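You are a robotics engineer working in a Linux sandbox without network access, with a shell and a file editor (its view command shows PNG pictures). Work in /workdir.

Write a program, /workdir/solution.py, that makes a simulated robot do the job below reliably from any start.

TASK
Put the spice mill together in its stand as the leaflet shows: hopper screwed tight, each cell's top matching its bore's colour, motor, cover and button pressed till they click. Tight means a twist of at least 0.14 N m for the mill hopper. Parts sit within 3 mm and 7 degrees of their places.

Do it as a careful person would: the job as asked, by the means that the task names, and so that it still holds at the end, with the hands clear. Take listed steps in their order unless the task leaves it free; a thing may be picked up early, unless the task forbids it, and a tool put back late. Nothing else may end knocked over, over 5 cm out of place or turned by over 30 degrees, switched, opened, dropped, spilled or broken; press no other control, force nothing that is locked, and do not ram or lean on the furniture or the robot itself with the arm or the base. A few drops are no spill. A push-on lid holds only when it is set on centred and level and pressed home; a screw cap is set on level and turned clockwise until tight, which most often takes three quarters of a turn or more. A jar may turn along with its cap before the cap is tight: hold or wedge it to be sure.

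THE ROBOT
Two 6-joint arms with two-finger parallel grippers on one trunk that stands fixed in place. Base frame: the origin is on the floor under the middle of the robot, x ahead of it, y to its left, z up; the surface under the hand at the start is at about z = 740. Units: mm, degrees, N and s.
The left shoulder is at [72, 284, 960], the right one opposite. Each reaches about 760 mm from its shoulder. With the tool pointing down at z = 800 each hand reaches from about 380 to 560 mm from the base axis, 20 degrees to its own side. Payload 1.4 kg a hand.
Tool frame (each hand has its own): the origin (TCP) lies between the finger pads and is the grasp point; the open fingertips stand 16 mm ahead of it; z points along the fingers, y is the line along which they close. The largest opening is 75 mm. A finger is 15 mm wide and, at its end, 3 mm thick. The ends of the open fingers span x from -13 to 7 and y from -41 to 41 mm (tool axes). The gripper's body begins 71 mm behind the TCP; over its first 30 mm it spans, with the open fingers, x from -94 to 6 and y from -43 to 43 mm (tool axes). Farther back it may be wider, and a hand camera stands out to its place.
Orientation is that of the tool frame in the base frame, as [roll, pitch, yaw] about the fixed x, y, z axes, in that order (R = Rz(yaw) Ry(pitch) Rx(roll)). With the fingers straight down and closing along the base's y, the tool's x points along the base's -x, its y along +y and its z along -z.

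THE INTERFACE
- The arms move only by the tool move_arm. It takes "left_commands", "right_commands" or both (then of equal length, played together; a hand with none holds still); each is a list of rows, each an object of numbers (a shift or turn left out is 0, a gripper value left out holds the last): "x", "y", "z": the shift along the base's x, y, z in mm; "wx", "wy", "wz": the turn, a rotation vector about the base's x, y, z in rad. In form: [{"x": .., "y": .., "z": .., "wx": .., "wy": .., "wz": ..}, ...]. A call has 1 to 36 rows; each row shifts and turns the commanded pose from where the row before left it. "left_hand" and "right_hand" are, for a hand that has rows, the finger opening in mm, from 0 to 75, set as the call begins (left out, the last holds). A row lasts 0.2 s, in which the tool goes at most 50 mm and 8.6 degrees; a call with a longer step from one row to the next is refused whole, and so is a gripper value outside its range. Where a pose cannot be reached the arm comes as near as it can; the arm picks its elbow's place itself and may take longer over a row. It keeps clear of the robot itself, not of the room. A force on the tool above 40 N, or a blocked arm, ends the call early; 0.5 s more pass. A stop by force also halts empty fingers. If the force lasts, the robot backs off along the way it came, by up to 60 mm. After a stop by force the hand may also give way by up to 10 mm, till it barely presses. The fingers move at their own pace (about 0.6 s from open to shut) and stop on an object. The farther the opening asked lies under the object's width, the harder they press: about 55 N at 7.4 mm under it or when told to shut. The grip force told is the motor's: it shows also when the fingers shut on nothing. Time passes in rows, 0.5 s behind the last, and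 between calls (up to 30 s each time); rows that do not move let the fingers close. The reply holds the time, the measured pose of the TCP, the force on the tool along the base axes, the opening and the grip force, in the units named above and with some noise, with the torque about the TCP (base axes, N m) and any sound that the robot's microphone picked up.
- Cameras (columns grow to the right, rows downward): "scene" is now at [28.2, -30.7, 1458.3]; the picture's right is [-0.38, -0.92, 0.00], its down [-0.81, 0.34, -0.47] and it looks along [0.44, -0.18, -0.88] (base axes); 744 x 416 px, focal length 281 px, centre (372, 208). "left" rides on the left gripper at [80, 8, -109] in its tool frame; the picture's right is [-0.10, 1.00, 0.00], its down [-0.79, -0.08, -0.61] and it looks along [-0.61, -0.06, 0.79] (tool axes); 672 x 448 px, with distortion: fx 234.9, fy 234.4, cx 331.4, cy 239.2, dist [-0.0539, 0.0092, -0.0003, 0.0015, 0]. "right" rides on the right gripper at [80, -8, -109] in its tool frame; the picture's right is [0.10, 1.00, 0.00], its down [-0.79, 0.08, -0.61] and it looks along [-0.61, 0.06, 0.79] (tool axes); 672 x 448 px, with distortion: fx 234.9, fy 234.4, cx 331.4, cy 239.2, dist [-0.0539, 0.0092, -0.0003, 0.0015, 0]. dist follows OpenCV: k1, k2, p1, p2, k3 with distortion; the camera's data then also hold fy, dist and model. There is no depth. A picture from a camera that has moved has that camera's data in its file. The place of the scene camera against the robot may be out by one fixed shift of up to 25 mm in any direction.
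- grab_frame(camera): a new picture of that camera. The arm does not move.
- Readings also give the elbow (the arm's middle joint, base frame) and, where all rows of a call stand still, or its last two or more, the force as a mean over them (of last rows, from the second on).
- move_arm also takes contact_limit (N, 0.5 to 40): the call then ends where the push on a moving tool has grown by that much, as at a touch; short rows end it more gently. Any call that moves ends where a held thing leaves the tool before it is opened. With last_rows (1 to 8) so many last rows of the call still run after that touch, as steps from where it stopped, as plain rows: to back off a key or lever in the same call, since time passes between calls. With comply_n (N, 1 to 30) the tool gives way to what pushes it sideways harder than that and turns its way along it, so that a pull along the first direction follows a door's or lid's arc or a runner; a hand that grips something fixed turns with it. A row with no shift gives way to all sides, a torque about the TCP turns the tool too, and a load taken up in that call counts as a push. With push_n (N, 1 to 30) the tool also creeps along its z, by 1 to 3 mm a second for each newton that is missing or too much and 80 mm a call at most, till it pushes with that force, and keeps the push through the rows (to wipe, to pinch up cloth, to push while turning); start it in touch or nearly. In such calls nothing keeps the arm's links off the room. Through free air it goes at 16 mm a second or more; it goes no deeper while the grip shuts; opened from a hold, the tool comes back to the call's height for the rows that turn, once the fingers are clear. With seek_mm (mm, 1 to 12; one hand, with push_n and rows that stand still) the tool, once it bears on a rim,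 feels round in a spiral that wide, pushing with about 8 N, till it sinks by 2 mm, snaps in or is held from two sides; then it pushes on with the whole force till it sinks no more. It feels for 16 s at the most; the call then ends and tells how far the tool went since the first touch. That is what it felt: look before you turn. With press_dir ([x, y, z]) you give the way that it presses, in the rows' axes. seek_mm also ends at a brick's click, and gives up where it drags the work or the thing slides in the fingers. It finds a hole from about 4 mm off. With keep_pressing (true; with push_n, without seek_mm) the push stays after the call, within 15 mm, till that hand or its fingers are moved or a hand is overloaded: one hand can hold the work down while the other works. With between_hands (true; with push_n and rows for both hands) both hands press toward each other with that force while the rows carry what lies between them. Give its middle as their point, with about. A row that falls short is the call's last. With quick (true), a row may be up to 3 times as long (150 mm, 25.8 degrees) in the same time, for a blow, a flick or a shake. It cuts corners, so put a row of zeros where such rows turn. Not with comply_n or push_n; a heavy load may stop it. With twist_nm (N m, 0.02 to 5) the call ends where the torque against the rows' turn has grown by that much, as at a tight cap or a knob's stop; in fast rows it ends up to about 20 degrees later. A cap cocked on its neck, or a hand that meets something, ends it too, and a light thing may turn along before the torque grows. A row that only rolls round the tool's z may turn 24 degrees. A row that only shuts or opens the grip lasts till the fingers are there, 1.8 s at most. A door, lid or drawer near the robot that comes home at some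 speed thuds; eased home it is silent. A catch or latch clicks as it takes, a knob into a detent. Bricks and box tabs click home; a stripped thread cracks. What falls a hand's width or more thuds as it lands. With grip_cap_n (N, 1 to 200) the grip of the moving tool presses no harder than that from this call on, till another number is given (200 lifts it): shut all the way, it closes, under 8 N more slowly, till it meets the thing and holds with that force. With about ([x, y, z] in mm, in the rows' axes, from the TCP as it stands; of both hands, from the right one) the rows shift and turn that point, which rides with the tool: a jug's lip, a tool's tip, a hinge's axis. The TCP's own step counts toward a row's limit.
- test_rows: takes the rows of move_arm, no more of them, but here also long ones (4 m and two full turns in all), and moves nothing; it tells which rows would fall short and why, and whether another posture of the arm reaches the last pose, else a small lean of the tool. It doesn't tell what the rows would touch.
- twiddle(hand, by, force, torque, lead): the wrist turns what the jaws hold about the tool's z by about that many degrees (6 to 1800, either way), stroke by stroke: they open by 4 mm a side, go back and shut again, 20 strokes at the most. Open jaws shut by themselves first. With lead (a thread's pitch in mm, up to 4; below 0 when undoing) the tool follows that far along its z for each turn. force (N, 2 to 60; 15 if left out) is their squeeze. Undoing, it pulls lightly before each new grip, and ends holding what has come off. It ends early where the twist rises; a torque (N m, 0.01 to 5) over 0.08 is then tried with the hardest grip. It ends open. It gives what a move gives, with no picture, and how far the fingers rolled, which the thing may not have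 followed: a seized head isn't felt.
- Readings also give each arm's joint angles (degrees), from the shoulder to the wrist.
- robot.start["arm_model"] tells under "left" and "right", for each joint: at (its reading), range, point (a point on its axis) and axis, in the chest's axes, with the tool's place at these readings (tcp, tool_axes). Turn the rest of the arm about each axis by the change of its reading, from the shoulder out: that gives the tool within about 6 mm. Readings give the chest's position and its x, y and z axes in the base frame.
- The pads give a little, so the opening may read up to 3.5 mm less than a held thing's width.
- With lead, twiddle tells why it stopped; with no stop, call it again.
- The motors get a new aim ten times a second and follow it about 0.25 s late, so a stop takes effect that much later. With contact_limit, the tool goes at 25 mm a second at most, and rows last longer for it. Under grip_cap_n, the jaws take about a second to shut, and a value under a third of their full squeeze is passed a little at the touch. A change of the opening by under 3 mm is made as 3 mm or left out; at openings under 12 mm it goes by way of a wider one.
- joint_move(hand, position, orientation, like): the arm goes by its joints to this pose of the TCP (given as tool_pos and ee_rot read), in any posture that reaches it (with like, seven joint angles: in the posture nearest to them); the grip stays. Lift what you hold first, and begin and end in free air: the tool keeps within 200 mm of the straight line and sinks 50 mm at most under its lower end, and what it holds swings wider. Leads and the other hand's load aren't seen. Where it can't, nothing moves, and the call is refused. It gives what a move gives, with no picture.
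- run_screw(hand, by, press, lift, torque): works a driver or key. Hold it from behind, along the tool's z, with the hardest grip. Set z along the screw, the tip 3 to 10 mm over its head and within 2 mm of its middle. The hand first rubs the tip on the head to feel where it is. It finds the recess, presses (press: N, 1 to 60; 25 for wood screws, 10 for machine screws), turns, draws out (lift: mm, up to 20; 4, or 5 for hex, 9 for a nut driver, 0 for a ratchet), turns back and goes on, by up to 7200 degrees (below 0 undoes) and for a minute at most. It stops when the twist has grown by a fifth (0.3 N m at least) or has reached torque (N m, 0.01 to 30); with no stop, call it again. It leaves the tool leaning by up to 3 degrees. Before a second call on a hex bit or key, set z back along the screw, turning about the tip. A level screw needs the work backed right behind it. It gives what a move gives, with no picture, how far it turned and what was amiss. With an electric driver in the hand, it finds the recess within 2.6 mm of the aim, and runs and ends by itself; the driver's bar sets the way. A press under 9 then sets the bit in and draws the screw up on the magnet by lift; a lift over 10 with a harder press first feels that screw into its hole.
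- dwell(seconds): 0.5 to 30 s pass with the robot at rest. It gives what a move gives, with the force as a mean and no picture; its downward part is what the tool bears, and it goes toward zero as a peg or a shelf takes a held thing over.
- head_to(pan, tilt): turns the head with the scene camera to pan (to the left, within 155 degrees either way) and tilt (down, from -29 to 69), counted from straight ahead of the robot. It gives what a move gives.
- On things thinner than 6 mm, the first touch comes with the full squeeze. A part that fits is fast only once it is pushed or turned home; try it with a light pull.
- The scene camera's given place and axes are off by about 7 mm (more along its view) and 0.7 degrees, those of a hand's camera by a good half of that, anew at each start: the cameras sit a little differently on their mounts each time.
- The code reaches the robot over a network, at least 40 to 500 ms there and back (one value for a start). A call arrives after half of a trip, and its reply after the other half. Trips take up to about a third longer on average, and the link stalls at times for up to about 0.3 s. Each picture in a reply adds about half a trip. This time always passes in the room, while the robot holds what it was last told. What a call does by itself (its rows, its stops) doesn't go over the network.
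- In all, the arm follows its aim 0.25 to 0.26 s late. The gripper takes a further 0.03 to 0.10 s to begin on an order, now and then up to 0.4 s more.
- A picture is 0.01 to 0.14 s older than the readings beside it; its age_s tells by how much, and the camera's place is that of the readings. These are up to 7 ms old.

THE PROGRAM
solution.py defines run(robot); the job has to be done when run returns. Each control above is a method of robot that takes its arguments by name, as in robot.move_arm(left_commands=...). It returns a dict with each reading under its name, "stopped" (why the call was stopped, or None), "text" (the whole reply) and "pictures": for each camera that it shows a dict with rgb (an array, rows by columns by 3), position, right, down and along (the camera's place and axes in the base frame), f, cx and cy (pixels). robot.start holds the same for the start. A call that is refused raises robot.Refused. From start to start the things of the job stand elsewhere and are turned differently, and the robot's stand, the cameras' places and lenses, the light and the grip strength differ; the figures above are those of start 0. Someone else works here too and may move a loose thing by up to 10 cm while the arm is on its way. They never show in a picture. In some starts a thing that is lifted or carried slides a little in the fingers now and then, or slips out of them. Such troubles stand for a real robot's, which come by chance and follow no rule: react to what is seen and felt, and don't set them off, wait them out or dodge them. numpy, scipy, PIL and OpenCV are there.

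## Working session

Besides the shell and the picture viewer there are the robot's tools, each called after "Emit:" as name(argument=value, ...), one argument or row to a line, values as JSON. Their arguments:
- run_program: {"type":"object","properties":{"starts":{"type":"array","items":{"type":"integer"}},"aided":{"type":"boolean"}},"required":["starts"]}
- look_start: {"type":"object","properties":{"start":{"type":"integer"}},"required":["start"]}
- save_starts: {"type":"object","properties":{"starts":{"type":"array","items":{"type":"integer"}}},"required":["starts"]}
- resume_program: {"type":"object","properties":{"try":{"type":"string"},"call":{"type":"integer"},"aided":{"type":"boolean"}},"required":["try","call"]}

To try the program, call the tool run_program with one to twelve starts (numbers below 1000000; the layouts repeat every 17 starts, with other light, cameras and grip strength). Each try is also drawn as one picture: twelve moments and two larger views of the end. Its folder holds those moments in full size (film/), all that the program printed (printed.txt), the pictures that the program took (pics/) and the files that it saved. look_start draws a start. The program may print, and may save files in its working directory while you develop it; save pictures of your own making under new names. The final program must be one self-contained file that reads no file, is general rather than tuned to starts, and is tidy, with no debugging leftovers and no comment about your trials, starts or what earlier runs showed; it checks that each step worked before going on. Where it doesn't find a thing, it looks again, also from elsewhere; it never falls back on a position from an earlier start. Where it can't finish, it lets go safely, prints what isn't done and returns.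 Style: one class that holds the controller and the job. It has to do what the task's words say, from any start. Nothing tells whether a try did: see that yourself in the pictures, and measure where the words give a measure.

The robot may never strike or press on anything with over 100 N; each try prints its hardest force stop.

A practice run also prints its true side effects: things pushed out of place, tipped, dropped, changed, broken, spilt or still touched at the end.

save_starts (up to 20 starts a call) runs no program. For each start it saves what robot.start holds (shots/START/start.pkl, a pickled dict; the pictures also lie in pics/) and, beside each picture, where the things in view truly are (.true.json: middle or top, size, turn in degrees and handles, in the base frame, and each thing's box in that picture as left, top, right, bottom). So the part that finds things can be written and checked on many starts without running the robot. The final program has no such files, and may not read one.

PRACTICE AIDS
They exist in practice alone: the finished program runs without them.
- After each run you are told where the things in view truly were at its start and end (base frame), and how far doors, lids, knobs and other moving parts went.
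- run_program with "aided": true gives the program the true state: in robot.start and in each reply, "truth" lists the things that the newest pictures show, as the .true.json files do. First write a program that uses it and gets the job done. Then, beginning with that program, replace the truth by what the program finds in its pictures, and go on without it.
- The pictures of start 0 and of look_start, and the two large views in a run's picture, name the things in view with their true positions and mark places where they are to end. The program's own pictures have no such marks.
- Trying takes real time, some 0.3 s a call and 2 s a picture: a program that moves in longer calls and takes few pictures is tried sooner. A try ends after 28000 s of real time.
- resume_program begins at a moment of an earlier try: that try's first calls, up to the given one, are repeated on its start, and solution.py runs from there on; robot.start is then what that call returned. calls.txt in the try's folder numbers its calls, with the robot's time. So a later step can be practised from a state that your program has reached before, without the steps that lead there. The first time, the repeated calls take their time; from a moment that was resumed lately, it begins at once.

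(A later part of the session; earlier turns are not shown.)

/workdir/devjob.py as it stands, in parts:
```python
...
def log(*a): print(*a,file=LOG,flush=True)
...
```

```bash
            self.lost[name] = np.array([450.0, 0, TABLE])
            raise RuntimeError(f"the {kind(name)} is nowhere to be seen")

    # ------------------------------------------------------------ measuring with a hand's camera

    def view(self, hand):
        picture = self.robot.grab_frame(camera=hand)["pictures"][hand]
        reading = camera_pose(picture) @ inv(self.told[hand])
        gone = offset(self.last_look[hand], reading)
        self.doubt[hand] = self.doubt[hand] + DRIFT * min(0.15 + norm(gone[:3]) / 100 + norm(gone[3:]) / 30, 2)
        self.last_look[hand] = reading
        view = make_view(picture, self.actual(hand, reading) @ self.mount[hand])
        for which, tool, margin in ((hand, self.actual(hand, reading), 2), (OTHER[hand], self.actual(OTHER[hand]), 5)):
            for corners in (finger(self.gap(which), -1), finger(self.gap(which), 1), PALM):
                if which == hand or sees(view, apply(tool, corners)).any():
                    hide(view, apply(tool, corners), margin)
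        return view

    def bodies(self, but=()):
        """All parts that could hide something in a view."""
        poses = {**self.things, **{load[0]: self.held(hand) for hand, load in self.load.items() if load}}
        return [(kind(name), pose) for name, pose in poses.items() if name not in but]

    def locate(self, hand, view, names):
        """Find parts that stand together; corrects both their place and the arm's error. Gives the match."""
        guess = self.things[names[0]]
        group = [(kind(name), inv(guess) @ self.things[name]) for name in names]
        pivot = np.mean([middle(name, self.things[name]) for name in names], 0)
        lever = np.eye(6)
        lever[:3, 3:] = np.radians(np.cross(pivot - self.last_look[hand][:3, 3], np.eye(3)))
        effect = -lever @ error_map(hand, self.last_look[hand])
        spread = effect @ self.doubt[hand] @ effect.T + np.diag(self.unsure[names[0]]) ** 2
        guesses = [guess]
        if self.unsure[names[0]][5] > 5 and lying(guess) and not on_rest(names[0], guess):
            guesses.append(moved(guess, np.array([0.0, 0, 0, 0, 0, 180]), pivot))
        fits = [(*fit(view, group, start, spread, self.bodies(names)), start) for start in guesses]
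        pose, match, left, start = max(fits, key=lambda result: result[1])
        if match < MATCH:
            return match
        local = frame(apply(inv(start), pivot))
        gain = self.doubt[hand] @ effect.T @ inv(spread)
        self.error[hand] = self.error[hand] + gain @ offset(start @ local, pose @ local)
        self.doubt[hand] = self.doubt[hand] - gain @ (spread - left) @ gain.T
        camera = self.actual(hand, self.last_look[hand]) @ self.mount[hand]
        change = camera @ inv(view.pose) @ pose @ inv(guess)
        together = self.built if names[0] in self.built else names
        for name in together:
            self.things[name], self.unsure[name] = change @ self.things[name], SEEN
        view.pose, view.eye = camera, camera[:3, 3]
        if together[0] in self.sightings:
            self.correct_scene(together[0])
        return match

    def expect(self, hand, view, names):
        """Locate parts, and count them as lost if they are not about where they were."""
        if self.locate(hand, view, names) >= MATCH:
            return
        if self.unsure[names[0]][0] < SURVEYED[0]:
            self.unsure[names[0]] = SURVEYED
            if self.locate(hand, view, names) >= MATCH:
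                return
        name = "stand" if names[0] in self.built else names[0]
        self.lost[name] = middle(name, self.things[name])
        if self.sightings.pop(name, None):
            self.refuted.append((kind(name), self.lost[name]))
        if name not in self.built:
            del self.things[name]
        raise RuntimeError(f"the {kind(name)} is not where it was")

    def check_load(self, hand, view):
        """Measure how the held part sits in the fingers."""
        name, place = self.load[hand]
        tool = view.pose @ inv(self.mount[hand])
        axes = np.kron(np.eye(2), tool[:3, :3])
        fits = [fit(view, [(kind(name), np.eye(4))], tool @ place, axes @ np.diag(doubt) ** 2 @ axes.T,
                    self.bodies([name])) for doubt in ([1.5, 0.7, 1.5, 0.5, 0.5, 0.5], [5, 0.7, 5, 1, 5, 1])]
        pose, match, _ = fits[int(fits[1][1] > fits[0][1] + 0.1)]
        if match >= MATCH:
            self.load[hand] = name, inv(tool) @ pose
        return match

    def compare(self, hand, watcher):
        """Measure the held part against its seat, from the hand that holds it and from the side."""
        name = self.load[hand][0]
        beneath = BENEATH[kind(name)]
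        before = self.things[beneath[0]]
        guess, weights, sums = self.held(hand), np.zeros((6, 6)), np.zeros(6)
        for eye in [watcher] * bool(watcher) + [hand]:
            view = self.view(eye)
            if eye == hand:
                self.expect(hand, view, beneath)
            elif self.locate(eye, view, beneath) < MATCH:
                continue
            change = self.things[beneath[0]] @ inv(before)
            start = self.held(hand) if eye == hand else change @ guess
            spread = np.diag([2, 2, 2, 1, 1, 1] if eye == hand else [3, 3, 3, 2, 2, 2]) ** 2.0
            pose, match, _ = fit(view, [(kind(name), np.eye(4))], start, spread, self.bodies([name]))
            if match >= MATCH:
                pose, ray = inv(change) @ pose, unit(lower_end(name, pose) - view.eye)
                weight = np.diag([1, 1, 1, 0.05, 0.05, 0.05]) + np.kron(np.diag([-0.99, 1]), np.outer(ray, ray))
                weights += weight
                sums += weight @ np.r_[lower_end(name, pose) - lower_end(name, guess), swing(guess[:3, 2], pose[:3, 2])]
        step = np.linalg.solve(weights + np.diag([0.01] * 3 + [0.2] * 3), sums)
        pose = self.things[beneath[0]] @ inv(before) @ moved(guess, step, lower_end(name, guess))
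        self.load[hand] = name, inv(self.actual(hand)) @ pose

    # ------------------------------------------------------------ choosing poses

    def seat(self, name, height):
        """The pose of a part on the axis of its seat, with its lower end at a height over the table."""
        under = BENEATH[kind(name)][0]
        across = BORES[int(name[-1])] if kind(name) == "cell" else (0, 0)
        pose = self.things[under] @ shift(*across, height - SEAT[under])
        return pose if end_up(name) > 0 else pose @ shift(z=HEIGHT["cell"]) @ turn(x=180)

    def top(self):
        """The height of the stack over the table."""
        return max(SEAT[kind(name)] + HEIGHT[kind(name)] for name in self.built)

    def strain(self, hand, tools, gap, skip=(), lifts=(), wanted=12):
        """What speaks against each tool pose and the lifted ones; infinite where it can't be taken."""
        cost = (joints_for(hand, tools)[:, 5] / 150) ** 2
        worst, stages = np.zeros(len(tools)), [tools, *lifts]
        for poses in stages:
            joints = joints_for(hand, self.reading(hand, poses))
            spare = np.minimum(joints - LOWEST, HIGHEST - joints).min(1)
            extra = (np.maximum(15 - spare, 0) / 8) ** 2 + (np.maximum(55 - joints[:, 2], 0) / 20) ** 2
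            worst = np.maximum(worst, np.where(spare > 3, extra, np.inf))
        cost += worst
        worst = np.zeros(len(tools))
        for poses in stages:
            left = np.isfinite(cost + worst)
            if left.any():
                room = self.clearance(hand, joints_for(hand, poses[left]), hand_balls(gap), skip)
                extra = np.where(room > 0.5, (np.maximum(wanted - room, 0) / 8) ** 2, np.inf)
                worst[left] = np.maximum(worst[left], extra)
        return cost + worst

    def placings(self, hand, name, place, target):
        """Tool poses that put a part, held as place, on a target in any turn about the vertical, and their costs."""
        centre = frame(middle(name, target))
        tools = np.array([centre @ turn(z=yaw) @ inv(centre) @ target @ inv(place) for yaw in range(0, 360, 10)])
        pitch = np.degrees(np.arctan2(-tools[0, 2, 0], -tools[0, 2, 2]))
        if not -8 < pitch < 76:
            return tools, np.full(len(tools), np.inf)
        rise = 40 if name == "stand" else self.top() + 25 - LET_GO[kind(name)]
        cost = self.strain(hand, tools, WIDTH[kind(name)] + 6, [name], [shift(z=rise) @ tools])
        return tools, cost + ((pitch - 40) / 35) ** 2

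    def plan(self, name, target, hands=HANDS):
        """The hand and grasp by which a part is best taken to a target."""
        pose = self.things[name]
        skip = [other for other in self.things
                if other == name or on_rest(name, pose) and on_rest(other, self.things[other])]
        tools, costs = grasps(name, pose, end_up(name))
        costs += self.random.uniform(0, 0.3, len(costs))
        options = []
        for hand in hands:
            cost = costs + self.strain(hand, tools, OPENING[kind(name)], skip, [backed(tools, 70)])
            options += [(cost[index], hand, index) for index in np.flatnonzero(np.isfinite(cost))]
        best, least = None, np.inf
        for cost, hand, index in sorted(options)[:80]:
            if cost < least:
                cost += min(self.placings(hand, name, inv(tools[index]) @ pose, target)[1].min(), DETOUR)
                if cost < least:
                    best, least = (hand, tools[index]), cost
        if not best:
            raise RuntimeError(f"no grasp for the {kind(name)}")
        return best

    def free_spots(self, skip=()):
        """Points on the table before the robot, and the room round each."""
        spots, room = GRID[14:46:2, ::2, 0].reshape(-1, 3), self.room[14:46:2, ::2].ravel()
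        for name, pose in self.things.items():
            if name not in skip:
                room = np.minimum(room, distance_to(name, pose, spots + [0, 0, 10]))
        return spots, room

    def work_place(self):
        """Where both arms work best on the stand: its pose there, or None if it is well where it is."""
        spots, room = self.free_spots(["stand"])
        near, far = np.sort([norm(spots - apply(MIRROR[hand], SHOULDER), axis=1) ** 2 - (SHOULDER[2] - TABLE) ** 2
                             for hand in HANDS], 0) ** 0.5
        cost = ((near - 360) / 30) ** 2 + (np.maximum(far - 430, 0) / 60) ** 2 + (np.maximum(130 - room, 0) / 35) ** 2
        cost += (np.maximum(310 - spots[:, 0], 0) / 25) ** 2 + 100 * (room < 68)
        if cost[norm(spots - self.things["stand"][:3, 3], axis=1).argmin()] < cost.min() + 1.5:
            return None
        return frame(spots[cost.argmin()])

    def watch(self, hand, point, across=None):
        """Bring a hand's camera close to a point, if need be square to a direction; tells whether there is room."""
        ways = np.array([(yaw, pitch, distance) for yaw in range(0, 360, 10) for pitch in (10, 20, 30, 40, 50)
                         for distance in (70, 90, 120, 160)])
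        tools = np.array([pointing(point, yaw, pitch) @ frame(distance * unit(self.mount[hand][:3, 3]))
                          for yaw, pitch, distance in ways])
        cost = self.strain(hand, tools, 75, wanted=32) + ((ways[:, 1] - 32) / 20) ** 2 + ways[:, 2] / 35
        if across is not None:
            cost += 8 * np.cos(np.radians(ways[:, 0] - heading(across))) ** 2
        for index in np.argsort(cost)[:20]:
            eye = apply(tools[index], self.mount[hand][:3, 3])
            loose = [(kind(name), pose) for name, pose in self.things.items() if name not in self.stack()]
            if np.isfinite(cost[index]) and cast(loose, eye, unit(point - eye)[None])[0][0] > norm(point - eye):
                self.travel(hand, tools[index], 3, **{hand + "_hand": 75.0})
                return True
        return False

    # ------------------------------------------------------------ handling

    def take(self, name, target):
        """Pick a part up, if possible so that it can go on to the target; gives the hand."""
        part = kind(name)
        hand, tool = self.plan(name, target)
        self.park(OTHER[hand])
        self.travel(hand, backed(tool, 70), 3, **{hand + "_hand": 75.0})
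        self.expect(hand, self.view(hand), [name])
        better = self.plan(name, target, [hand])[1]
        if norm(offset(tool, better)[3:]) > 15 or norm(offset(tool, better)[:3]) > 15:
            self.travel(hand, backed(better, 70))
        place = inv(better) @ self.things[name]
        self.line(hand, backed(better, 40), rest=3, **{hand + "_hand": float(OPENING[part])})
        self.expect(hand, self.view(hand), [name])
        tool = self.things[name] @ inv(place)
        self.line(hand, backed(tool, 22), rest=1)
        self.line(hand, tool, pace=5, rest=1, contact_limit=12)
        miss = offset(self.actual(hand), tool)[:3]
        if norm(miss) < 6 and norm(miss[:2]) > 1.5:
            self.line(hand, frame(miss * [1, 1, 0]) @ self.actual(hand), rest=1)
        if norm(miss) < 6:
            self.grip(hand, 0)
        if norm(miss) >= 6 or abs(self.gap(hand) + 1 - WIDTH[part]) > 2.5:
            self.grip(hand, OPENING[part])
            self.line(hand, backed(tool, 70))
            self.unsure[name] = SURVEYED
            raise RuntimeError(f"the fingers did not close on the {part}")
        self.load[hand] = name, squeezed(name, inv(self.actual(hand)) @ self.things.pop(name))
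        rise = 15 if tool[2, 3] < TABLE + 62 or not self.built else self.top() + 10 - LET_GO[part]
        self.line(hand, shift(z=rise) @ self.actual(hand), pace=6)
        self.line(hand, backed(self.actual(hand), 45), rest=3)
        self.check_load(hand, self.view(hand))
        return hand

    def let_go(self, hand, pose=None):
        """Open the fingers and draw back from the part, which stays at a pose or where it is held."""
        name = self.load[hand][0]
        self.things[name], self.load[hand] = self.held(hand) if pose is None else pose, None
        self.unsure[name] = np.array([5, 5, 0.5, 0.3, 0.3, 5])
        self.grip(hand, min(WIDTH[kind(name)] + (8 if kind(name) == "cell" else 18), 75))
        self.line(hand, backed(self.actual(hand), 20), pace=6)
        self.line(hand, backed(self.actual(hand), 50), rest=3, **{hand + "_hand": 75.0})

    def set_down(self, hand, tool):
        """Put the held part on the table, where the tool is at a pose."""
        name = self.load[hand][0]
        self.travel(hand, shift(z=40) @ tool)
        self.line(hand, shift(z=8) @ tool, rest=1)
        for _ in range(3):
            self.lower(hand, self.actual(hand)[2, 3] - tool[2, 3] + 7)
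            if self.actual(hand)[2, 3] < tool[2, 3] + 4:
                break
        pose = tool @ self.load[hand][1]
        self.let_go(hand, shift(*(middle(name, self.held(hand)) - middle(name, pose))[:2]) @ pose)

    def set_aside(self, hand):
        """Put the held part on a free spot from which it can be taken to its seat."""
        name, place = self.load[hand]
        part, sign = kind(name), end_up(name)
        upright = np.degrees(np.arctan2(-place[0, 2] * sign, -place[2, 2] * sign))
        spots, room = self.free_spots()
        roomy = room > max(HEIGHT[part] / 2, RADIUS[part]) + 20
        best, least = None, np.inf
        for tilt, penalty in ((0, 10 * (part == "cell")), (90, 1), (-90, 1), (180, 20)):
            pitch = (upright + tilt + 180) % 360 - 180
            if not -48 < pitch < 62 or not roomy.any():
                continue
            tool = pointing((0, 0, 0), 0, pitch)
            depth = apply(tool @ place, rims(name))[:, 2].min()
            tool = shift(*-middle(name, tool @ place)[:2], -depth) @ tool
            chosen = self.random.choice(np.flatnonzero(roomy), 1500)
            moves = np.array([frame(spots[index]) @ turn(z=self.random.uniform(0, 360)) for index in chosen])
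            usable = slack(hand, moves @ tool) > 10
            chosen, moves = chosen[usable], moves[usable]
            cost = penalty + (np.maximum(90 - room[chosen], 0) / 40) ** 2
            cost += norm(moves[:, :2, 3] - self.actual(hand)[:2, 3], axis=1) / 300
            cost += self.strain(hand, moves @ tool, OPENING[part], lifts=[shift(z=45) @ moves @ tool])
            if abs(tilt) == 90 and len(cost):
                pose = shift(z=TABLE) @ tool @ place
                again = grasp(name, pose, grip_height(name, sign), heading(sign * pose[:3, 2]), -30)
                again = moves @ shift(z=-TABLE) @ again
                cost += np.minimum(np.min([self.strain(taker, again, OPENING[part], lifts=[backed(again, 70)])
                                           + 0.5 * (taker != hand) for taker in HANDS], 0), 20)
            if len(cost) and cost.min() < least:
                best, least = moves[cost.argmin()] @ tool, cost.min()
        if best is None:
            raise RuntimeError(f"no place to set the {part} down")
        self.set_down(hand, best)

    def fetch(self, name, target):
        """Get a part into a hand so that it can go to a target; gives the hand and its pose there."""
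        for _ in range(4):
            if name in self.lost:
                self.find(name)
            hand = next((hand for hand, load in self.load.items() if load), None) or self.take(name, target)
            self.park(OTHER[hand])
            tools, costs = self.placings(hand, name, self.load[hand][1], target)
            if costs.min() < DETOUR + 3:
                return hand, tools[costs.argmin()]
            self.set_aside(hand)
        raise RuntimeError(f"the {kind(name)} can't be held as it has to be")

    def aligned(self, hand, pose):
        """The tool pose nearest to the present one that brings the held part to a pose, in any spin."""
        name, held = self.load[hand][0], self.held(hand)
        end = lower_end(name, held)
        return moved(self.actual(hand), np.r_[lower_end(name, pose) - end, swing(held[:3, 2], pose[:3, 2])], end)

    def hover(self, hand, height):
        """Bring the held part over its seat, always by the same way so that the joints' friction repeats."""
        name = self.load[hand][0]
        tool = self.aligned(hand, self.seat(name, height))
        now, level = self.actual(hand), tool[2, 3] + max(self.top() + 5 - height, 0) + 6
        aside = shift(*turn(z=bearing(hand, tool[:3, 3]))[:2, 1] * 5, level - tool[2, 3] + 4) @ tool
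        self.line(hand, shift(z=max(level - now[2, 3], 0)) @ now, aside, shift(z=level - tool[2, 3]) @ tool, tool,
                  pace=5, rest=2)

    def insert(self, name):
        """Set a part on its seat."""
        part = kind(name)
        hand, tool = self.fetch(name, self.seat(name, LET_GO[part]))
        self.travel(hand, shift(z=self.top() + 25 - LET_GO[part]) @ tool, 3)
        view = self.view(hand)
        self.expect(hand, view, BENEATH[part])
        self.check_load(hand, view)
        height = max(self.top(), MOUTH[part]) + 6
        self.hover(hand, height)
        mouth = lower_end(name, self.seat(name, MOUTH[part]))
        watcher = OTHER[hand] if self.watch(OTHER[hand], mouth, self.actual(hand)[:3, 1] @ turn(z=90)[:3, :3]) else None
        for attempt in range(12):
            self.compare(hand, watcher)
            miss = apply(inv(self.things[BENEATH[part][0]]), [lower_end(name, self.held(hand)), mouth * 0])[0]
            miss -= apply(inv(self.things[BENEATH[part][0]]), lower_end(name, self.seat(name, MOUTH[part])))
            tilt = angle(self.held(hand)[:3, 2], self.seat(name, 0)[:3, 2])
            if miss[2] < 9 and norm(miss[:2]) < PLAY[part] + 0.05 * attempt and tilt < 2.5:
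                needed, self.clicked = MOUTH[part] + miss[2] - LET_GO[part], False
                if self.sink(hand, needed, 0 if part == "cell" else 4) > needed - min(3, (needed - miss[2]) / 2):
                    break
            if norm(miss[:2]) < 2.5:
                height = MOUTH[part] + 3
            self.hover(hand, height)
        else:
            self.hover(hand, self.top() + 25)
            raise RuntimeError(f"the {part} does not go into its seat")
        nominal = self.seat(name, SEAT[part] if part == "cell" else LET_GO[part])
        if part == "motor":
            nominal = nominal @ turn(z=heading((inv(nominal) @ self.held(hand))[:3, 0]))
        self.let_go(hand, nominal)
        self.built.append(name)
        self.check_seat(hand, name)

    def sink(self, hand, depth, beyond):
        """Lower the held part by a depth, and on till a touch by up to beyond; tells how far it went."""
        gone = 0
        for _ in range(4):
            step = self.lower(hand, depth + beyond - gone)
            gone += step
            if gone > depth - 2 or step < 1.5:
                break
        return gone

    def standing_out(self, hand, name):
        """Look at a part on the stack: how far it stands above its place, or None if it is not seen in line."""
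        view = self.view(hand)
        self.expect(hand, view, [other for other in self.built if other != name])
        guess = self.things[name]
        pose, match, _ = fit(view, [(kind(name), np.eye(4))], guess, np.diag([0.7, 0.7, 5, 1.5, 1.5, 3]) ** 2,
                             self.bodies([name]))
        if match < MATCH or angle(pose[:3, 2], guess[:3, 2]) > 4:
            return None
        return lower_end(name, pose)[2] - lower_end(name, self.seat(name, SEAT[kind(name)]))[2]

    def check_seat(self, hand, name):
        """Make sure that a part that was let go sits in its seat."""
        proud = self.standing_out(hand, name)
        print(name, proud)

    # ------------------------------------------------------------ fastening

    def overhead(self, poses, gap):
        """The hand, and the one of its poses over the stack, with the least strain; the other hand is parked."""
        costs = {hand: self.strain(hand, poses(hand), gap, self.built, [shift(z=30) @ poses(hand)]) for hand in HANDS}
        return costs

    def press(self, name):
        """Press a part down with the fingertips, harder and harder till it clicks."""
        part = kind(name)
        for hand in HANDS:
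            if norm(self.read(hand)[:2, 3] - self.things["stand"][:2, 3]) < 250:
                self.park(hand)

        def poses(hand):
            spot = lower_end(name, self.things[name]) + [0, 0, BULK[part]]
            return np.array([pointing(spot, bearing(hand, spot), pitch) @ shift(z=-16) for pitch in range(2, 23, 4)])

        costs = {hand: self.strain(hand, poses(hand), 0, self.built, [shift(z=25) @ poses(hand)]) + np.arange(6) ** 2 / 3
                 for hand in HANDS}
        hand = min(HANDS, key=lambda hand: costs[hand].min())
        choice = costs[hand].argmin()
        self.travel(hand, shift(z=25) @ poses(hand)[choice], 3)
        self.expect(hand, self.view(hand), self.built)
        self.line(hand, shift(z=14) @ poses(hand)[choice], rest=2, **{hand + "_hand": 22.0 if part == "cover" else 0.0})
        self.line(hand, shift(z=5) @ poses(hand)[choice], rest=1)
        self.lower(hand, 12)
        for push in (6, 12, 18, 24, 30):
            if not self.clicked:
                self.play(hand, [], 5, push_n=push, press_dir=[0, 0, -1])
        self.play(hand, [], 3, push_n=1, press_dir=[0, 0, -1])
        self.line(hand, shift(z=40) @ self.actual(hand), pace=6)
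        self.grip(hand, 75)
        if not self.clicked:
            raise RuntimeError(f"the {part} did not click")
        self.things[name] = shift(z=SEAT[part] - LET_GO[part]) @ self.things[name]

    def screw(self):
        """Turn the hopper clockwise, pressing it down so that the foot stays, till the twist tells it is tight."""
        for hand in HANDS:
            self.park(hand)

        def at(hand, yaw, height=76):
            spot = self.things["foot"][:3, 3] + [0, 0, height - SEAT["foot"]]
            return pointing(spot, bearing(hand, spot) + yaw)

        hand = min(HANDS, key=lambda hand: self.strain(
            hand, np.array([at(hand, yaw) for yaw in (-90, -45, 0, 45, 90)]), 75, self.built).max())
        self.travel(hand, at(hand, 0, 130), 3)
        self.expect(hand, self.view(hand), ["stand", "foot"])
        self.line(hand, at(hand, 90, 125), at(hand, 90, 100), rest=1)
        tight = False
        for stroke in range(9):
            self.line(hand, at(hand, 90), pace=6, rest=1)
            self.line(hand, at(hand, 90), rest=1)
            self.grip(hand, 0)
            start = self.read(hand)
            turns = [self.reading(hand, at(hand, 90 - 7.5 * row)) for row in range(25)]
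            turns = [frame(start[:3, 3] - turns[0][:3, 3]) @ pose for pose in turns[1:]]
            stopped = self.play(hand, turns, push_n=12 if stroke < 5 else 18, twist_nm=TIGHT)
            tight = "torque grew" in (stopped or "")
            if tight:
                self.play(hand, [self.read(hand) @ turn(z=2 * row) for row in range(1, 6)], 3, push_n=16)
            self.play(hand, [], 4, push_n=1)
            self.grip(hand, 72)
            if tight:
                break
        self.line(hand, shift(z=55) @ self.actual(hand), rest=1)
        if not tight:
            raise RuntimeError("the hopper does not come tight")
        self.things["hopper"] = self.seat("hopper", SEAT["hopper"])
        self.watch(hand, middle("hopper", self.things["hopper"]))
        self.check_seat(hand, "hopper")

    # ------------------------------------------------------------ the steps

    def place_stand(self):
        """Bring the stand to where both arms can work on it, and have each arm's camera measure it."""
        if "stand" in self.lost:
            self.find("stand")
        if not any(self.load.values()):
            if not self.fixes:
                self.unsure["stand"] = SURVEYED * [2.2, 2.2, 1, 1, 1, 1]
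            hand = min(HANDS, key=lambda hand: norm(self.things["stand"] @ [0, 0, 0, 1] - MIRROR[hand] @ [*SHOULDER, 1]))
            self.study(hand)
        target = self.work_place() if "stand" in self.things else self.target
        if target is not None:
            self.target = target
            hand, tool = self.fetch("stand", target)
            self.set_down(hand, self.level(hand, tool))
            self.expect(hand, self.view(hand), ["stand"])
            self.park(hand)
        for hand in HANDS:
            self.study(hand)
        self.built.append("stand")

    def level(self, hand, tool):
        return tool

    def study(self, hand):
        """Measure the stand with a hand's camera."""
        self.park(OTHER[hand])
        if self.watch(hand, middle("stand", self.things["stand"]) + [0, 0, 25]):
            self.expect(hand, self.view(hand), ["stand"])

    def do(self, name):
        if name == "stand":
            return self.place_stand()
        if "stand" in self.lost:
            self.find("stand")
        if name not in self.built:
            self.insert(name)
        if name == "hopper":
            self.screw()
        elif name in CLICKS and not self.clicked:
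            self.press(name)

    def run(self):
        for index, name in enumerate(STEPS):
            for _ in range(8):
                try:
                    self.do(name)
                    break
                except (RuntimeError, self.robot.Refused) as trouble:
                    print(f"{name}: {trouble}")
            else:
                print("Not done:", ", ".join(STEPS[index:]))
                break
        for hand in HANDS:
            self.park(hand)
E
cat > devjob.py <<'E'

import pickle, json, traceback, time
np.set_printoptions(precision=1,suppress=True,linewidth=200)
NAMES={'mill stand':'stand','mill foot':'foot','grinding cone':'cone','mill hopper':'hopper','motor unit':'motor','battery cell':'cell','mill cover':'cover','mill button':'button'}
RESUME=None; UNTIL=None
LOG=open('log.txt','w')
def log(*a): print(*a,file=LOG,flush=True)
_print=print
def print(*a): log('PRINT',*a)
class Spy:
    def __init__(s,r): s.r=r; s.start=r.start; s.Refused=r.Refused; s.n=0; s.truth=r.start.get('truth'); s.pic=None; s.k=0
    def __getattr__(s,name):
        def f(**k):
            o=getattr(s.r,name)(**k); s.n+=1
            if name=='grab_frame':
                s.truth=o.get('truth'); s.pic=o['pictures'][k['camera']]; log(f'#{s.n} grab',k['camera'],'pic',s.k); s.k+=1
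                return o
            hs=[h for h in HANDS if h+'_commands' in k or k.get('hand')==h]
            extra=[l.replace('the force on the tool changed by as much as was asked','CONTACT').split(';')[0] for l in o['text'].split('\n') if not l.startswith(('left','right','time_s','chest','head pan','stops so far'))]
            log(f'#{s.n} t{o["time_s"]:.0f}',name if name!='move_arm' else '',' '.join(f"{a.replace('_commands','')}={len(b) if a.endswith('commands') else b}" for a,b in k.items()),
                *[f"{o[h+'_tool_pos']} {o[h+'_ee_rot']} F{o.get(h+'_mean force',o[h+'_ft_force'])} T{o[h+'_torque']} g{o[h+'_finger_gap']}/{o[h+'_grip_force']}".replace(', ',' ') for h in hs],*extra)
            return o
        return f
_fit=fit; FITS=[]
def fit(view,group,guess,spread,others=(),*a,**k):
    r=_fit(view,group,guess,spread,others,*a,**k); FITS.append(dict(cam=view.pose,group=group,guess=guess,spread=spread,others=list(others),pose=r[0],match=r[1],left=r[2]))
    if CUR: CUR['fits'].append(FITS[-1])
    return r
CUR={}; ALL=[]
class Dev(MillJob):
    def true(s,name,pose):
        T=[t for t in s.robot.truth or [] if NAMES.get(t['name'])==kind(name)]
        return min(T,key=lambda t:norm(middle(name,pose)-t['centre'])) if T else None
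    def tr(s,name,pose):
        t=s.true(name,pose); return f"truth {np.array(t['centre'])} t{t['tilt']} y{t['yaw']} est-truth {middle(name,pose)-t['centre']}" if t else ''
    def flush(s):
        if CUR: pickle.dump(CUR,open('p%03d.pkl'%CUR['k'],'wb')); CUR.clear()
    def view(s,hand):
        s.flush(); v=super().view(hand); pic=dict(s.robot.pic); pic['rgb']=cv2.imencode('.png',pic['rgb'])[1] if KEEP else None
        CUR.update(k=s.robot.k-1,pic=pic,pose=v.pose,blind=np.packbits(v.blind),truth=s.robot.truth,things=dict(s.things),load=dict(s.load),mount=s.mount[hand],hand=hand,gap=s.gap(hand),fits=[],step=s.step)
        return v
    def locate(s,hand,view,names):
        old=middle(names[0],s.things[names[0]]); m=super().locate(hand,view,names); p=s.things[names[0]]
        log('   locate',hand,names,'m %.2f'%m,'moved',middle(names[0],p)-old,'axis',np.degrees(p[:3,2]),s.tr(names[0],p),'err',offset(s.read(hand),s.actual(hand))); return m
    def check_load(s,hand,view):
        old=s.load[hand][1]; m=super().check_load(hand,view); n,pl=s.load[hand]; p=s.held(hand); c=shift(z=HEIGHT[kind(n)]/2)
        log('   load',n,'m %.2f (%.2f %.2f)'%(m,FITS[-2]['match'],FITS[-1]['match']),'change',offset(old@c,pl@c),'axis',np.degrees(p[:3,2]),s.tr(n,p)); return m
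    def compare(s,hand,watcher,*a):
        n=s.load[hand][0]; old=s.held(hand); k=len(FITS); r=super().compare(hand,watcher,*a); p=s.held(hand); b=BENEATH[kind(n)][0]
        d=lower_end(n,p)-lower_end(n,s.seat(n,MOUTH[kind(n)])); t1,t2=s.true(n,p),s.true(b,s.things[b])
        e=(middle(n,p)-middle(b,s.things[b]))-(np.array(t1['centre'])-t2['centre']) if t1 and t2 else ''
        log('   COMPARE',n,'miss',d,'tilt',swing(s.seat(n,0)[:3,2],p[:3,2]),'load change',lower_end(n,p)-lower_end(n,old),'m',np.array([f['match']*100 for f in FITS[k:]]).astype(int),'relerr',e,'true tilt',t1 and t1['tilt']); return r
    def sink(s,hand,depth,*a):
        g=super().sink(hand,depth,*a); log('   SINK needed %.1f gone %.1f'%(depth,g)); return g
    def standing_out(s,hand,name,*a):
        r=super().standing_out(hand,name,*a); log('   PROUD',name,r and round(r,1),'m %.2f'%FITS[-1]['match'],'tilt %.1f'%angle(FITS[-1]['pose'][:3,2],FITS[-1]['guess'][:3,2]),s.tr(name,s.things[name])); return r
    def detect(s,view,D,names,*a):
        t=time.time(); r=super().detect(view,D,names,*a); log('   DETECT %.0fs'%(time.time()-t),'lost',list(s.lost),'; '.join(f"{n} {middle(n,s.things[n])[:2].round()} {s.tr(n,s.things[n]).split('est-truth')[-1]}" for n in names if n in s.things)); return r
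    def survey(s):
        super().survey(); pickle.dump((s.robot.pic,s.robot.truth,s.scene_shift,dict(s.things),s.space.astype(np.float16),s.room),open('scene%03d.pkl'%(s.robot.k-1),'wb'))
    def plan(s,name,*a,**k):
        t=time.time(); r=super().plan(name,*a,**k); log('   plan',name,r[0],'pitch %.0f'%np.degrees(np.arctan2(-r[1][2,0],-r[1][2,2])),'yaw %.0f'%heading(-r[1][:3,0]),'%.1fs'%(time.time()-t)); return r
    def do(s,name):
        s.step=name; s.flush(); tag=f'{name}_{s.robot.n}'
        pickle.dump({k:v for k,v in s.__dict__.items() if k!='robot'}|dict(n=s.robot.n),open(f'state_{tag}.pkl','wb')); log('STEP',tag,'real %.0f cpu %.0f'%(time.time()-T0,time.process_time()))
        if name==UNTIL: raise SystemExit
        try: return super().do(name)
        except RuntimeError: log('   AT',' < '.join(f.name for f in traceback.extract_tb(__import__('sys').exc_info()[2])[:1:-1])); raise
KEEP=True; T0=time.time()
def run(robot):
    global STEPS
    if RESUME:
        s=Dev.__new__(Dev); s.__dict__.update(pickle.load(open('/workdir/runs/'+RESUME,'rb'))); s.robot=Spy(robot); s.robot.n=s.n; s.state=robot.start; k=STEPS.index(s.step); done=STEPS[:k]; do=s.do
        s.do=lambda n: None if n in done else do(n)
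    else: s=Dev(Spy(robot))
    try: s.run()
    except SystemExit: pass
    except Exception: log(traceback.format_exc()); _print(traceback.format_exc()[-300:])
    s.flush(); log('END real %.0f cpu %.0f'%(time.time()-T0,time.process_time())); _print('built',len(s.built))
E
cat > mk.sh <<'E'
#!/bin/bash
# mk.sh ['extra python']: development build
cd /workdir; cat src/[a-e]_*.py devjob.py > solution.py; echo "$1" >> solution.py; python -m pyflakes solution.py 2>/dev/null | grep -v "imported but unused"; python -c "import ast;ast.parse(open('solution.py').read())"
E
./mk.sh "UNTIL='cell1'"
```

```text
(no output)
```

Emit:
run_program(
  starts=[10],
  aided=true,
)

```text
start 10: the program crashed; ended at 0 s after 0 calls; force stops 0; side effects: none; picture: runs/030_start10/film.png
truly, at the start (base frame, mm): mill stand middle [470.0, 41.0, 751.0], turned 109.0 degrees; mill foot middle [566.0, 154.0, 762.0], turned -81.0 degrees; grinding cone middle [678.0, 6.0, 773.0], turned -16.0 degrees; battery cell middle [446.0, -65.0, 755.0], turned -85.0 degrees; battery cell middle [449.0, -98.0, 755.0], turned -85.0 degrees; battery cell middle [452.0, -132.0, 755.0], turned -85.0 degrees; battery cell middle [454.0, -166.0, 755.0], turned -85.0 degrees; mill hopper middle [569.0, -117.0, 760.0], turned 89.0 degrees; motor unit middle [608.0, 11.0, 769.0], turned 109.0 degrees; mill cover middle [595.0, -222.0, 765.0], turned -119.0 degrees; mill button middle [344.0, -121.0, 747.0], turned 76.0 degrees; drive spindle middle [450.0, -483.0, 777.0], turned -90.0 degrees; food pusher middle [450.0, -619.0, 767.0], turned -90.0 degrees; paddle knob middle [450.0, -550.0, 748.0], turned 180.0 degrees; whipping paddle middle [480.0, -385.0, 769.0],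 turned -75.0 degrees; processor base middle [575.0, -571.0, 807.0], turned -90.0 degrees
truly, at the end (base frame, mm): mill stand middle [470.0, 41.0, 751.0], turned 109.0 degrees; mill foot middle [566.0, 154.0, 762.0], turned -81.0 degrees; grinding cone middle [678.0, 6.0, 773.0], turned -16.0 degrees; battery cell middle [446.0, -65.0, 755.0], turned -85.0 degrees; battery cell middle [449.0, -98.0, 755.0], turned -85.0 degrees; battery cell middle [452.0, -132.0, 755.0], turned -85.0 degrees; battery cell middle [454.0, -166.0, 755.0], turned -85.0 degrees; mill hopper middle [569.0, -117.0, 760.0], turned 89.0 degrees; motor unit middle [608.0, 11.0, 769.0], turned 109.0 degrees; mill cover middle [595.0, -222.0, 765.0], turned -119.0 degrees; mill button middle [344.0, -121.0, 747.0], turned 76.0 degrees; drive spindle middle [450.0, -483.0, 777.0], turned -90.0 degrees; food pusher middle [450.0, -619.0, 767.0], turned -90.0 degrees; paddle knob middle [450.0, -550.0, 748.0], turned 180.0 degrees; whipping paddle middle [480.0, -385.0, 769.0], turned -75.0 degrees; processor base middle [575.0, -571.0, 807.0], turned -90.0 degrees
Traceback (most recent call last):
  File "solution.py", line 1582, in run
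    try: s.run()
         ~~~~~^^
  File "solution.py", line 1498, in run
    self.do(name)
    ~~~~~~~^^^^^^
  File "solution.py", line 1571, in do
    pickle.dump({k:v for k,v in s.__dict__.items() if k!='robot'}|dict(n=s.robot.n),open(f'state_{tag}.pkl','wb')); log('STEP',tag,'real %.0f cpu %.0f'%(time.time()-T0,time.process_time()))
                                                                                                                    ~~~^^^^^^^^^^^^^^^^^^^^^^^^^^^^^^^^^^^^^^^^^^^^^^^^^^^^^^^^^^^^^^^^^^^^^^
  File "solution.py", line 1513, in log
    def log(*a): print(*a,file=LOG,flush=True)
                 ~~~~~^^^^^^^^^^^^^^^^^^^^^^^^
TypeError: print() got an unexpected keyword argument 'file'

During handling of the above exception, another exception occurred:

Traceback (most recent call last):
  File "solution.py", line 1584, in run
    except Exception: log(traceback.format_exc()); _print(traceback.format_exc()[-300:])
                      ~~~^^^^^^^^^^^^^^^^^^^^^^^^
  File "solution.py", line 1513, in log
    def log(*a): print(*a,file=LOG,flush=True)
                 ~~~~~^^^^^^^^^^^^^^^^^^^^^^^^
TypeError: print() got an unexpected keyword argument 'file'
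```

```bash
cd /workdir && cat > lq.sh <<'E'
#!/bin/bash
# lq.sh run [width]: the log without the calls
d=$(ls -d /workdir/runs/$1* | tail -1); grep -vE '^#' $d/log.txt | sed -E "s/ +/ /g; s/\[ /[/g; s/\. /  /g; s/\.\]/]/g; s/'//g; s/ +/ /g" | cut -c1-${2:-220}
E
cat > lg.sh <<'E'
#!/bin/bash
# lg.sh run from to [width]: the whole log between two calls
d=$(ls -d /workdir/runs/$1* | tail -1); awk -v a=$2 -v b=$3 '/^#/{n=substr($1,2)+0} n>=a&&n<=b' $d/log.txt | sed -E "s/ +/ /g; s/\[ /[/g; s/\.0([] ])/\1/g; s/\. /  /g; s/\.\]/]/g; s/'//g; s/ +/ /g" | cut -c1-${4:-220}
E
./lq.sh 029
```

```text
ls: cannot access '/workdir/runs/029*': No such file or directory
grep: /log.txt: No such file or directory
```

```bash
cd /workdir && ls && cat mk.sh && cat devjob.py && wc -l src/*.py && cat lq.sh lg.sh
```

```text
base.py
cal.py
calf.py
cals.py
dev.py
devjob.py
exp.py
kin.py
lg.sh
lib.py
lq.sh
mk.sh
mont.py
old
pics
runs
sh.py
shots
solution.py
src
start0
tmp
#!/bin/bash
# mk.sh ['extra python']: development build
cd /workdir; cat src/[a-e]_*.py devjob.py > solution.py; echo "$1" >> solution.py; python -m pyflakes solution.py 2>/dev/null | grep -v "imported but unused"; python -c "import ast;ast.parse(open('solution.py').read())"

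import pickle, json, traceback, time
np.set_printoptions(precision=1,suppress=True,linewidth=200)
NAMES={'mill stand':'stand','mill foot':'foot','grinding cone':'cone','mill hopper':'hopper','motor unit':'motor','battery cell':'cell','mill cover':'cover','mill button':'button'}
RESUME=None; UNTIL=None
LOG=open('log.txt','w')
def log(*a): print(*a,file=LOG,flush=True)
_print=print
def print(*a): log('PRINT',*a)
class Spy:
    def __init__(s,r): s.r=r; s.start=r.start; s.Refused=r.Refused; s.n=0; s.truth=r.start.get('truth'); s.pic=None; s.k=0
    def __getattr__(s,name):
        def f(**k):
            o=getattr(s.r,name)(**k); s.n+=1
            if name=='grab_frame':
                s.truth=o.get('truth'); s.pic=o['pictures'][k['camera']]; log(f'#{s.n} grab',k['camera'],'pic',s.k); s.k+=1
                return o
            hs=[h for h in HANDS if h+'_commands' in k or k.get('hand')==h]
            extra=[l.replace('the force on the tool changed by as much as was asked','CONTACT').split(';')[0] for l in o['text'].split('\n') if not l.startswith(('left','right','time_s','chest','head pan','stops so far'))]
            log(f'#{s.n} t{o["time_s"]:.0f}',name if name!='move_arm' else '',' '.join(f"{a.replace('_commands','')}={len(b) if a.endswith('commands') else b}" for a,b in k.items()),
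                *[f"{o[h+'_tool_pos']} {o[h+'_ee_rot']} F{o.get(h+'_mean force',o[h+'_ft_force'])} T{o[h+'_torque']} g{o[h+'_finger_gap']}/{o[h+'_grip_force']}".replace(', ',' ') for h in hs],*extra)
            return o
        return f
_fit=fit; FITS=[]
def fit(view,group,guess,spread,others=(),*a,**k):
    r=_fit(view,group,guess,spread,others,*a,**k); FITS.append(dict(cam=view.pose,group=group,guess=guess,spread=spread,others=list(others),pose=r[0],match=r[1],left=r[2]))
    if CUR: CUR['fits'].append(FITS[-1])
    return r
CUR={}; ALL=[]
class Dev(MillJob):
    def true(s,name,pose):
        T=[t for t in s.robot.truth or [] if NAMES.get(t['name'])==kind(name)]
        return min(T,key=lambda t:norm(middle(name,pose)-t['centre'])) if T else None
    def tr(s,name,pose):
        t=s.true(name,pose); return f"truth {np.array(t['centre'])} t{t['tilt']} y{t['yaw']} est-truth {middle(name,pose)-t['centre']}" if t else ''
    def flush(s):
        if CUR: pickle.dump(CUR,open('p%03d.pkl'%CUR['k'],'wb')); CUR.clear()
    def view(s,hand):
        s.flush(); v=super().view(hand); pic=dict(s.robot.pic); pic['rgb']=cv2.imencode('.png',pic['rgb'])[1] if KEEP else None
        CUR.update(k=s.robot.k-1,pic=pic,pose=v.pose,blind=np.packbits(v.blind),truth=s.robot.truth,things=dict(s.things),load=dict(s.load),mount=s.mount[hand],hand=hand,gap=s.gap(hand),fits=[],step=s.step)
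        return v
    def locate(s,hand,view,names):
        old=middle(names[0],s.things[names[0]]); m=super().locate(hand,view,names); p=s.things[names[0]]
        log('   locate',hand,names,'m %.2f'%m,'moved',middle(names[0],p)-old,'axis',np.degrees(p[:3,2]),s.tr(names[0],p),'err',offset(s.read(hand),s.actual(hand))); return m
    def check_load(s,hand,view):
        old=s.load[hand][1]; m=super().check_load(hand,view); n,pl=s.load[hand]; p=s.held(hand); c=shift(z=HEIGHT[kind(n)]/2)
        log('   load',n,'m %.2f (%.2f %.2f)'%(m,FITS[-2]['match'],FITS[-1]['match']),'change',offset(old@c,pl@c),'axis',np.degrees(p[:3,2]),s.tr(n,p)); return m
    def compare(s,hand,watcher,*a):
        n=s.load[hand][0]; old=s.held(hand); k=len(FITS); r=super().compare(hand,watcher,*a); p=s.held(hand); b=BENEATH[kind(n)][0]
        d=lower_end(n,p)-lower_end(n,s.seat(n,MOUTH[kind(n)])); t1,t2=s.true(n,p),s.true(b,s.things[b])
        e=(middle(n,p)-middle(b,s.things[b]))-(np.array(t1['centre'])-t2['centre']) if t1 and t2 else ''
        log('   COMPARE',n,'miss',d,'tilt',swing(s.seat(n,0)[:3,2],p[:3,2]),'load change',lower_end(n,p)-lower_end(n,old),'m',np.array([f['match']*100 for f in FITS[k:]]).astype(int),'relerr',e,'true tilt',t1 and t1['tilt']); return r
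    def sink(s,hand,depth,*a):
        g=super().sink(hand,depth,*a); log('   SINK needed %.1f gone %.1f'%(depth,g)); return g
    def standing_out(s,hand,name,*a):
        r=super().standing_out(hand,name,*a); log('   PROUD',name,r and round(r,1),'m %.2f'%FITS[-1]['match'],'tilt %.1f'%angle(FITS[-1]['pose'][:3,2],FITS[-1]['guess'][:3,2]),s.tr(name,s.things[name])); return r
    def detect(s,view,D,names,*a):
        t=time.time(); r=super().detect(view,D,names,*a); log('   DETECT %.0fs'%(time.time()-t),'lost',list(s.lost),'; '.join(f"{n} {middle(n,s.things[n])[:2].round()} {s.tr(n,s.things[n]).split('est-truth')[-1]}" for n in names if n in s.things)); return r
    def survey(s):
        super().survey(); pickle.dump((s.robot.pic,s.robot.truth,s.scene_shift,dict(s.things),s.space.astype(np.float16),s.room),open('scene%03d.pkl'%(s.robot.k-1),'wb'))
    def plan(s,name,*a,**k):
        t=time.time(); r=super().plan(name,*a,**k); log('   plan',name,r[0],'pitch %.0f'%np.degrees(np.arctan2(-r[1][2,0],-r[1][2,2])),'yaw %.0f'%heading(-r[1][:3,0]),'%.1fs'%(time.time()-t)); return r
    def do(s,name):
        s.step=name; s.flush(); tag=f'{name}_{s.robot.n}'
        pickle.dump({k:v for k,v in s.__dict__.items() if k!='robot'}|dict(n=s.robot.n),open(f'state_{tag}.pkl','wb')); log('STEP',tag,'real %.0f cpu %.0f'%(time.time()-T0,time.process_time()))
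        if name==UNTIL: raise SystemExit
        try: return super().do(name)
        except RuntimeError: log('   AT',' < '.join(f.name for f in traceback.extract_tb(__import__('sys').exc_info()[2])[:1:-1])); raise
KEEP=True; T0=time.time()
def run(robot):
    global STEPS
    if RESUME:
        s=Dev.__new__(Dev); s.__dict__.update(pickle.load(open('/workdir/runs/'+RESUME,'rb'))); s.robot=Spy(robot); s.robot.n=s.n; s.state=robot.start; k=STEPS.index(s.step); done=STEPS[:k]; do=s.do
        s.do=lambda n: None if n in done else do(n)
    else: s=Dev(Spy(robot))
    try: s.run()
    except SystemExit: pass
    except Exception: log(traceback.format_exc()); _print(traceback.format_exc()[-300:])
    s.flush(); log('END real %.0f cpu %.0f'%(time.time()-T0,time.process_time())); _print('built',len(s.built))
  148 src/a_geo.py
  318 src/b_vis.py
  148 src/c_find.py
  101 src/d_plan.py
  791 src/e_job.py
 1506 total
#!/bin/bash
# lq.sh run [width]: the log without the calls
d=$(ls -d /workdir/runs/$1* | tail -1); grep -vE '^#' $d/log.txt | sed -E "s/ +/ /g; s/\[ /[/g; s/\. /  /g; s/\.\]/]/g; s/'//g; s/ +/ /g" | cut -c1-${2:-220}
#!/bin/bash
# lg.sh run from to [width]: the whole log between two calls
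d=$(ls -d /workdir/runs/$1* | tail -1); awk -v a=$2 -v b=$3 '/^#/{n=substr($1,2)+0} n>=a&&n<=b' $d/log.txt | sed -E "s/ +/ /g; s/\[ /[/g; s/\.0([] ])/\1/g; s/\. /  /g; s/\.\]/]/g; s/'//g; s/ +/ /g" | cut -c1-${4:-220}
```

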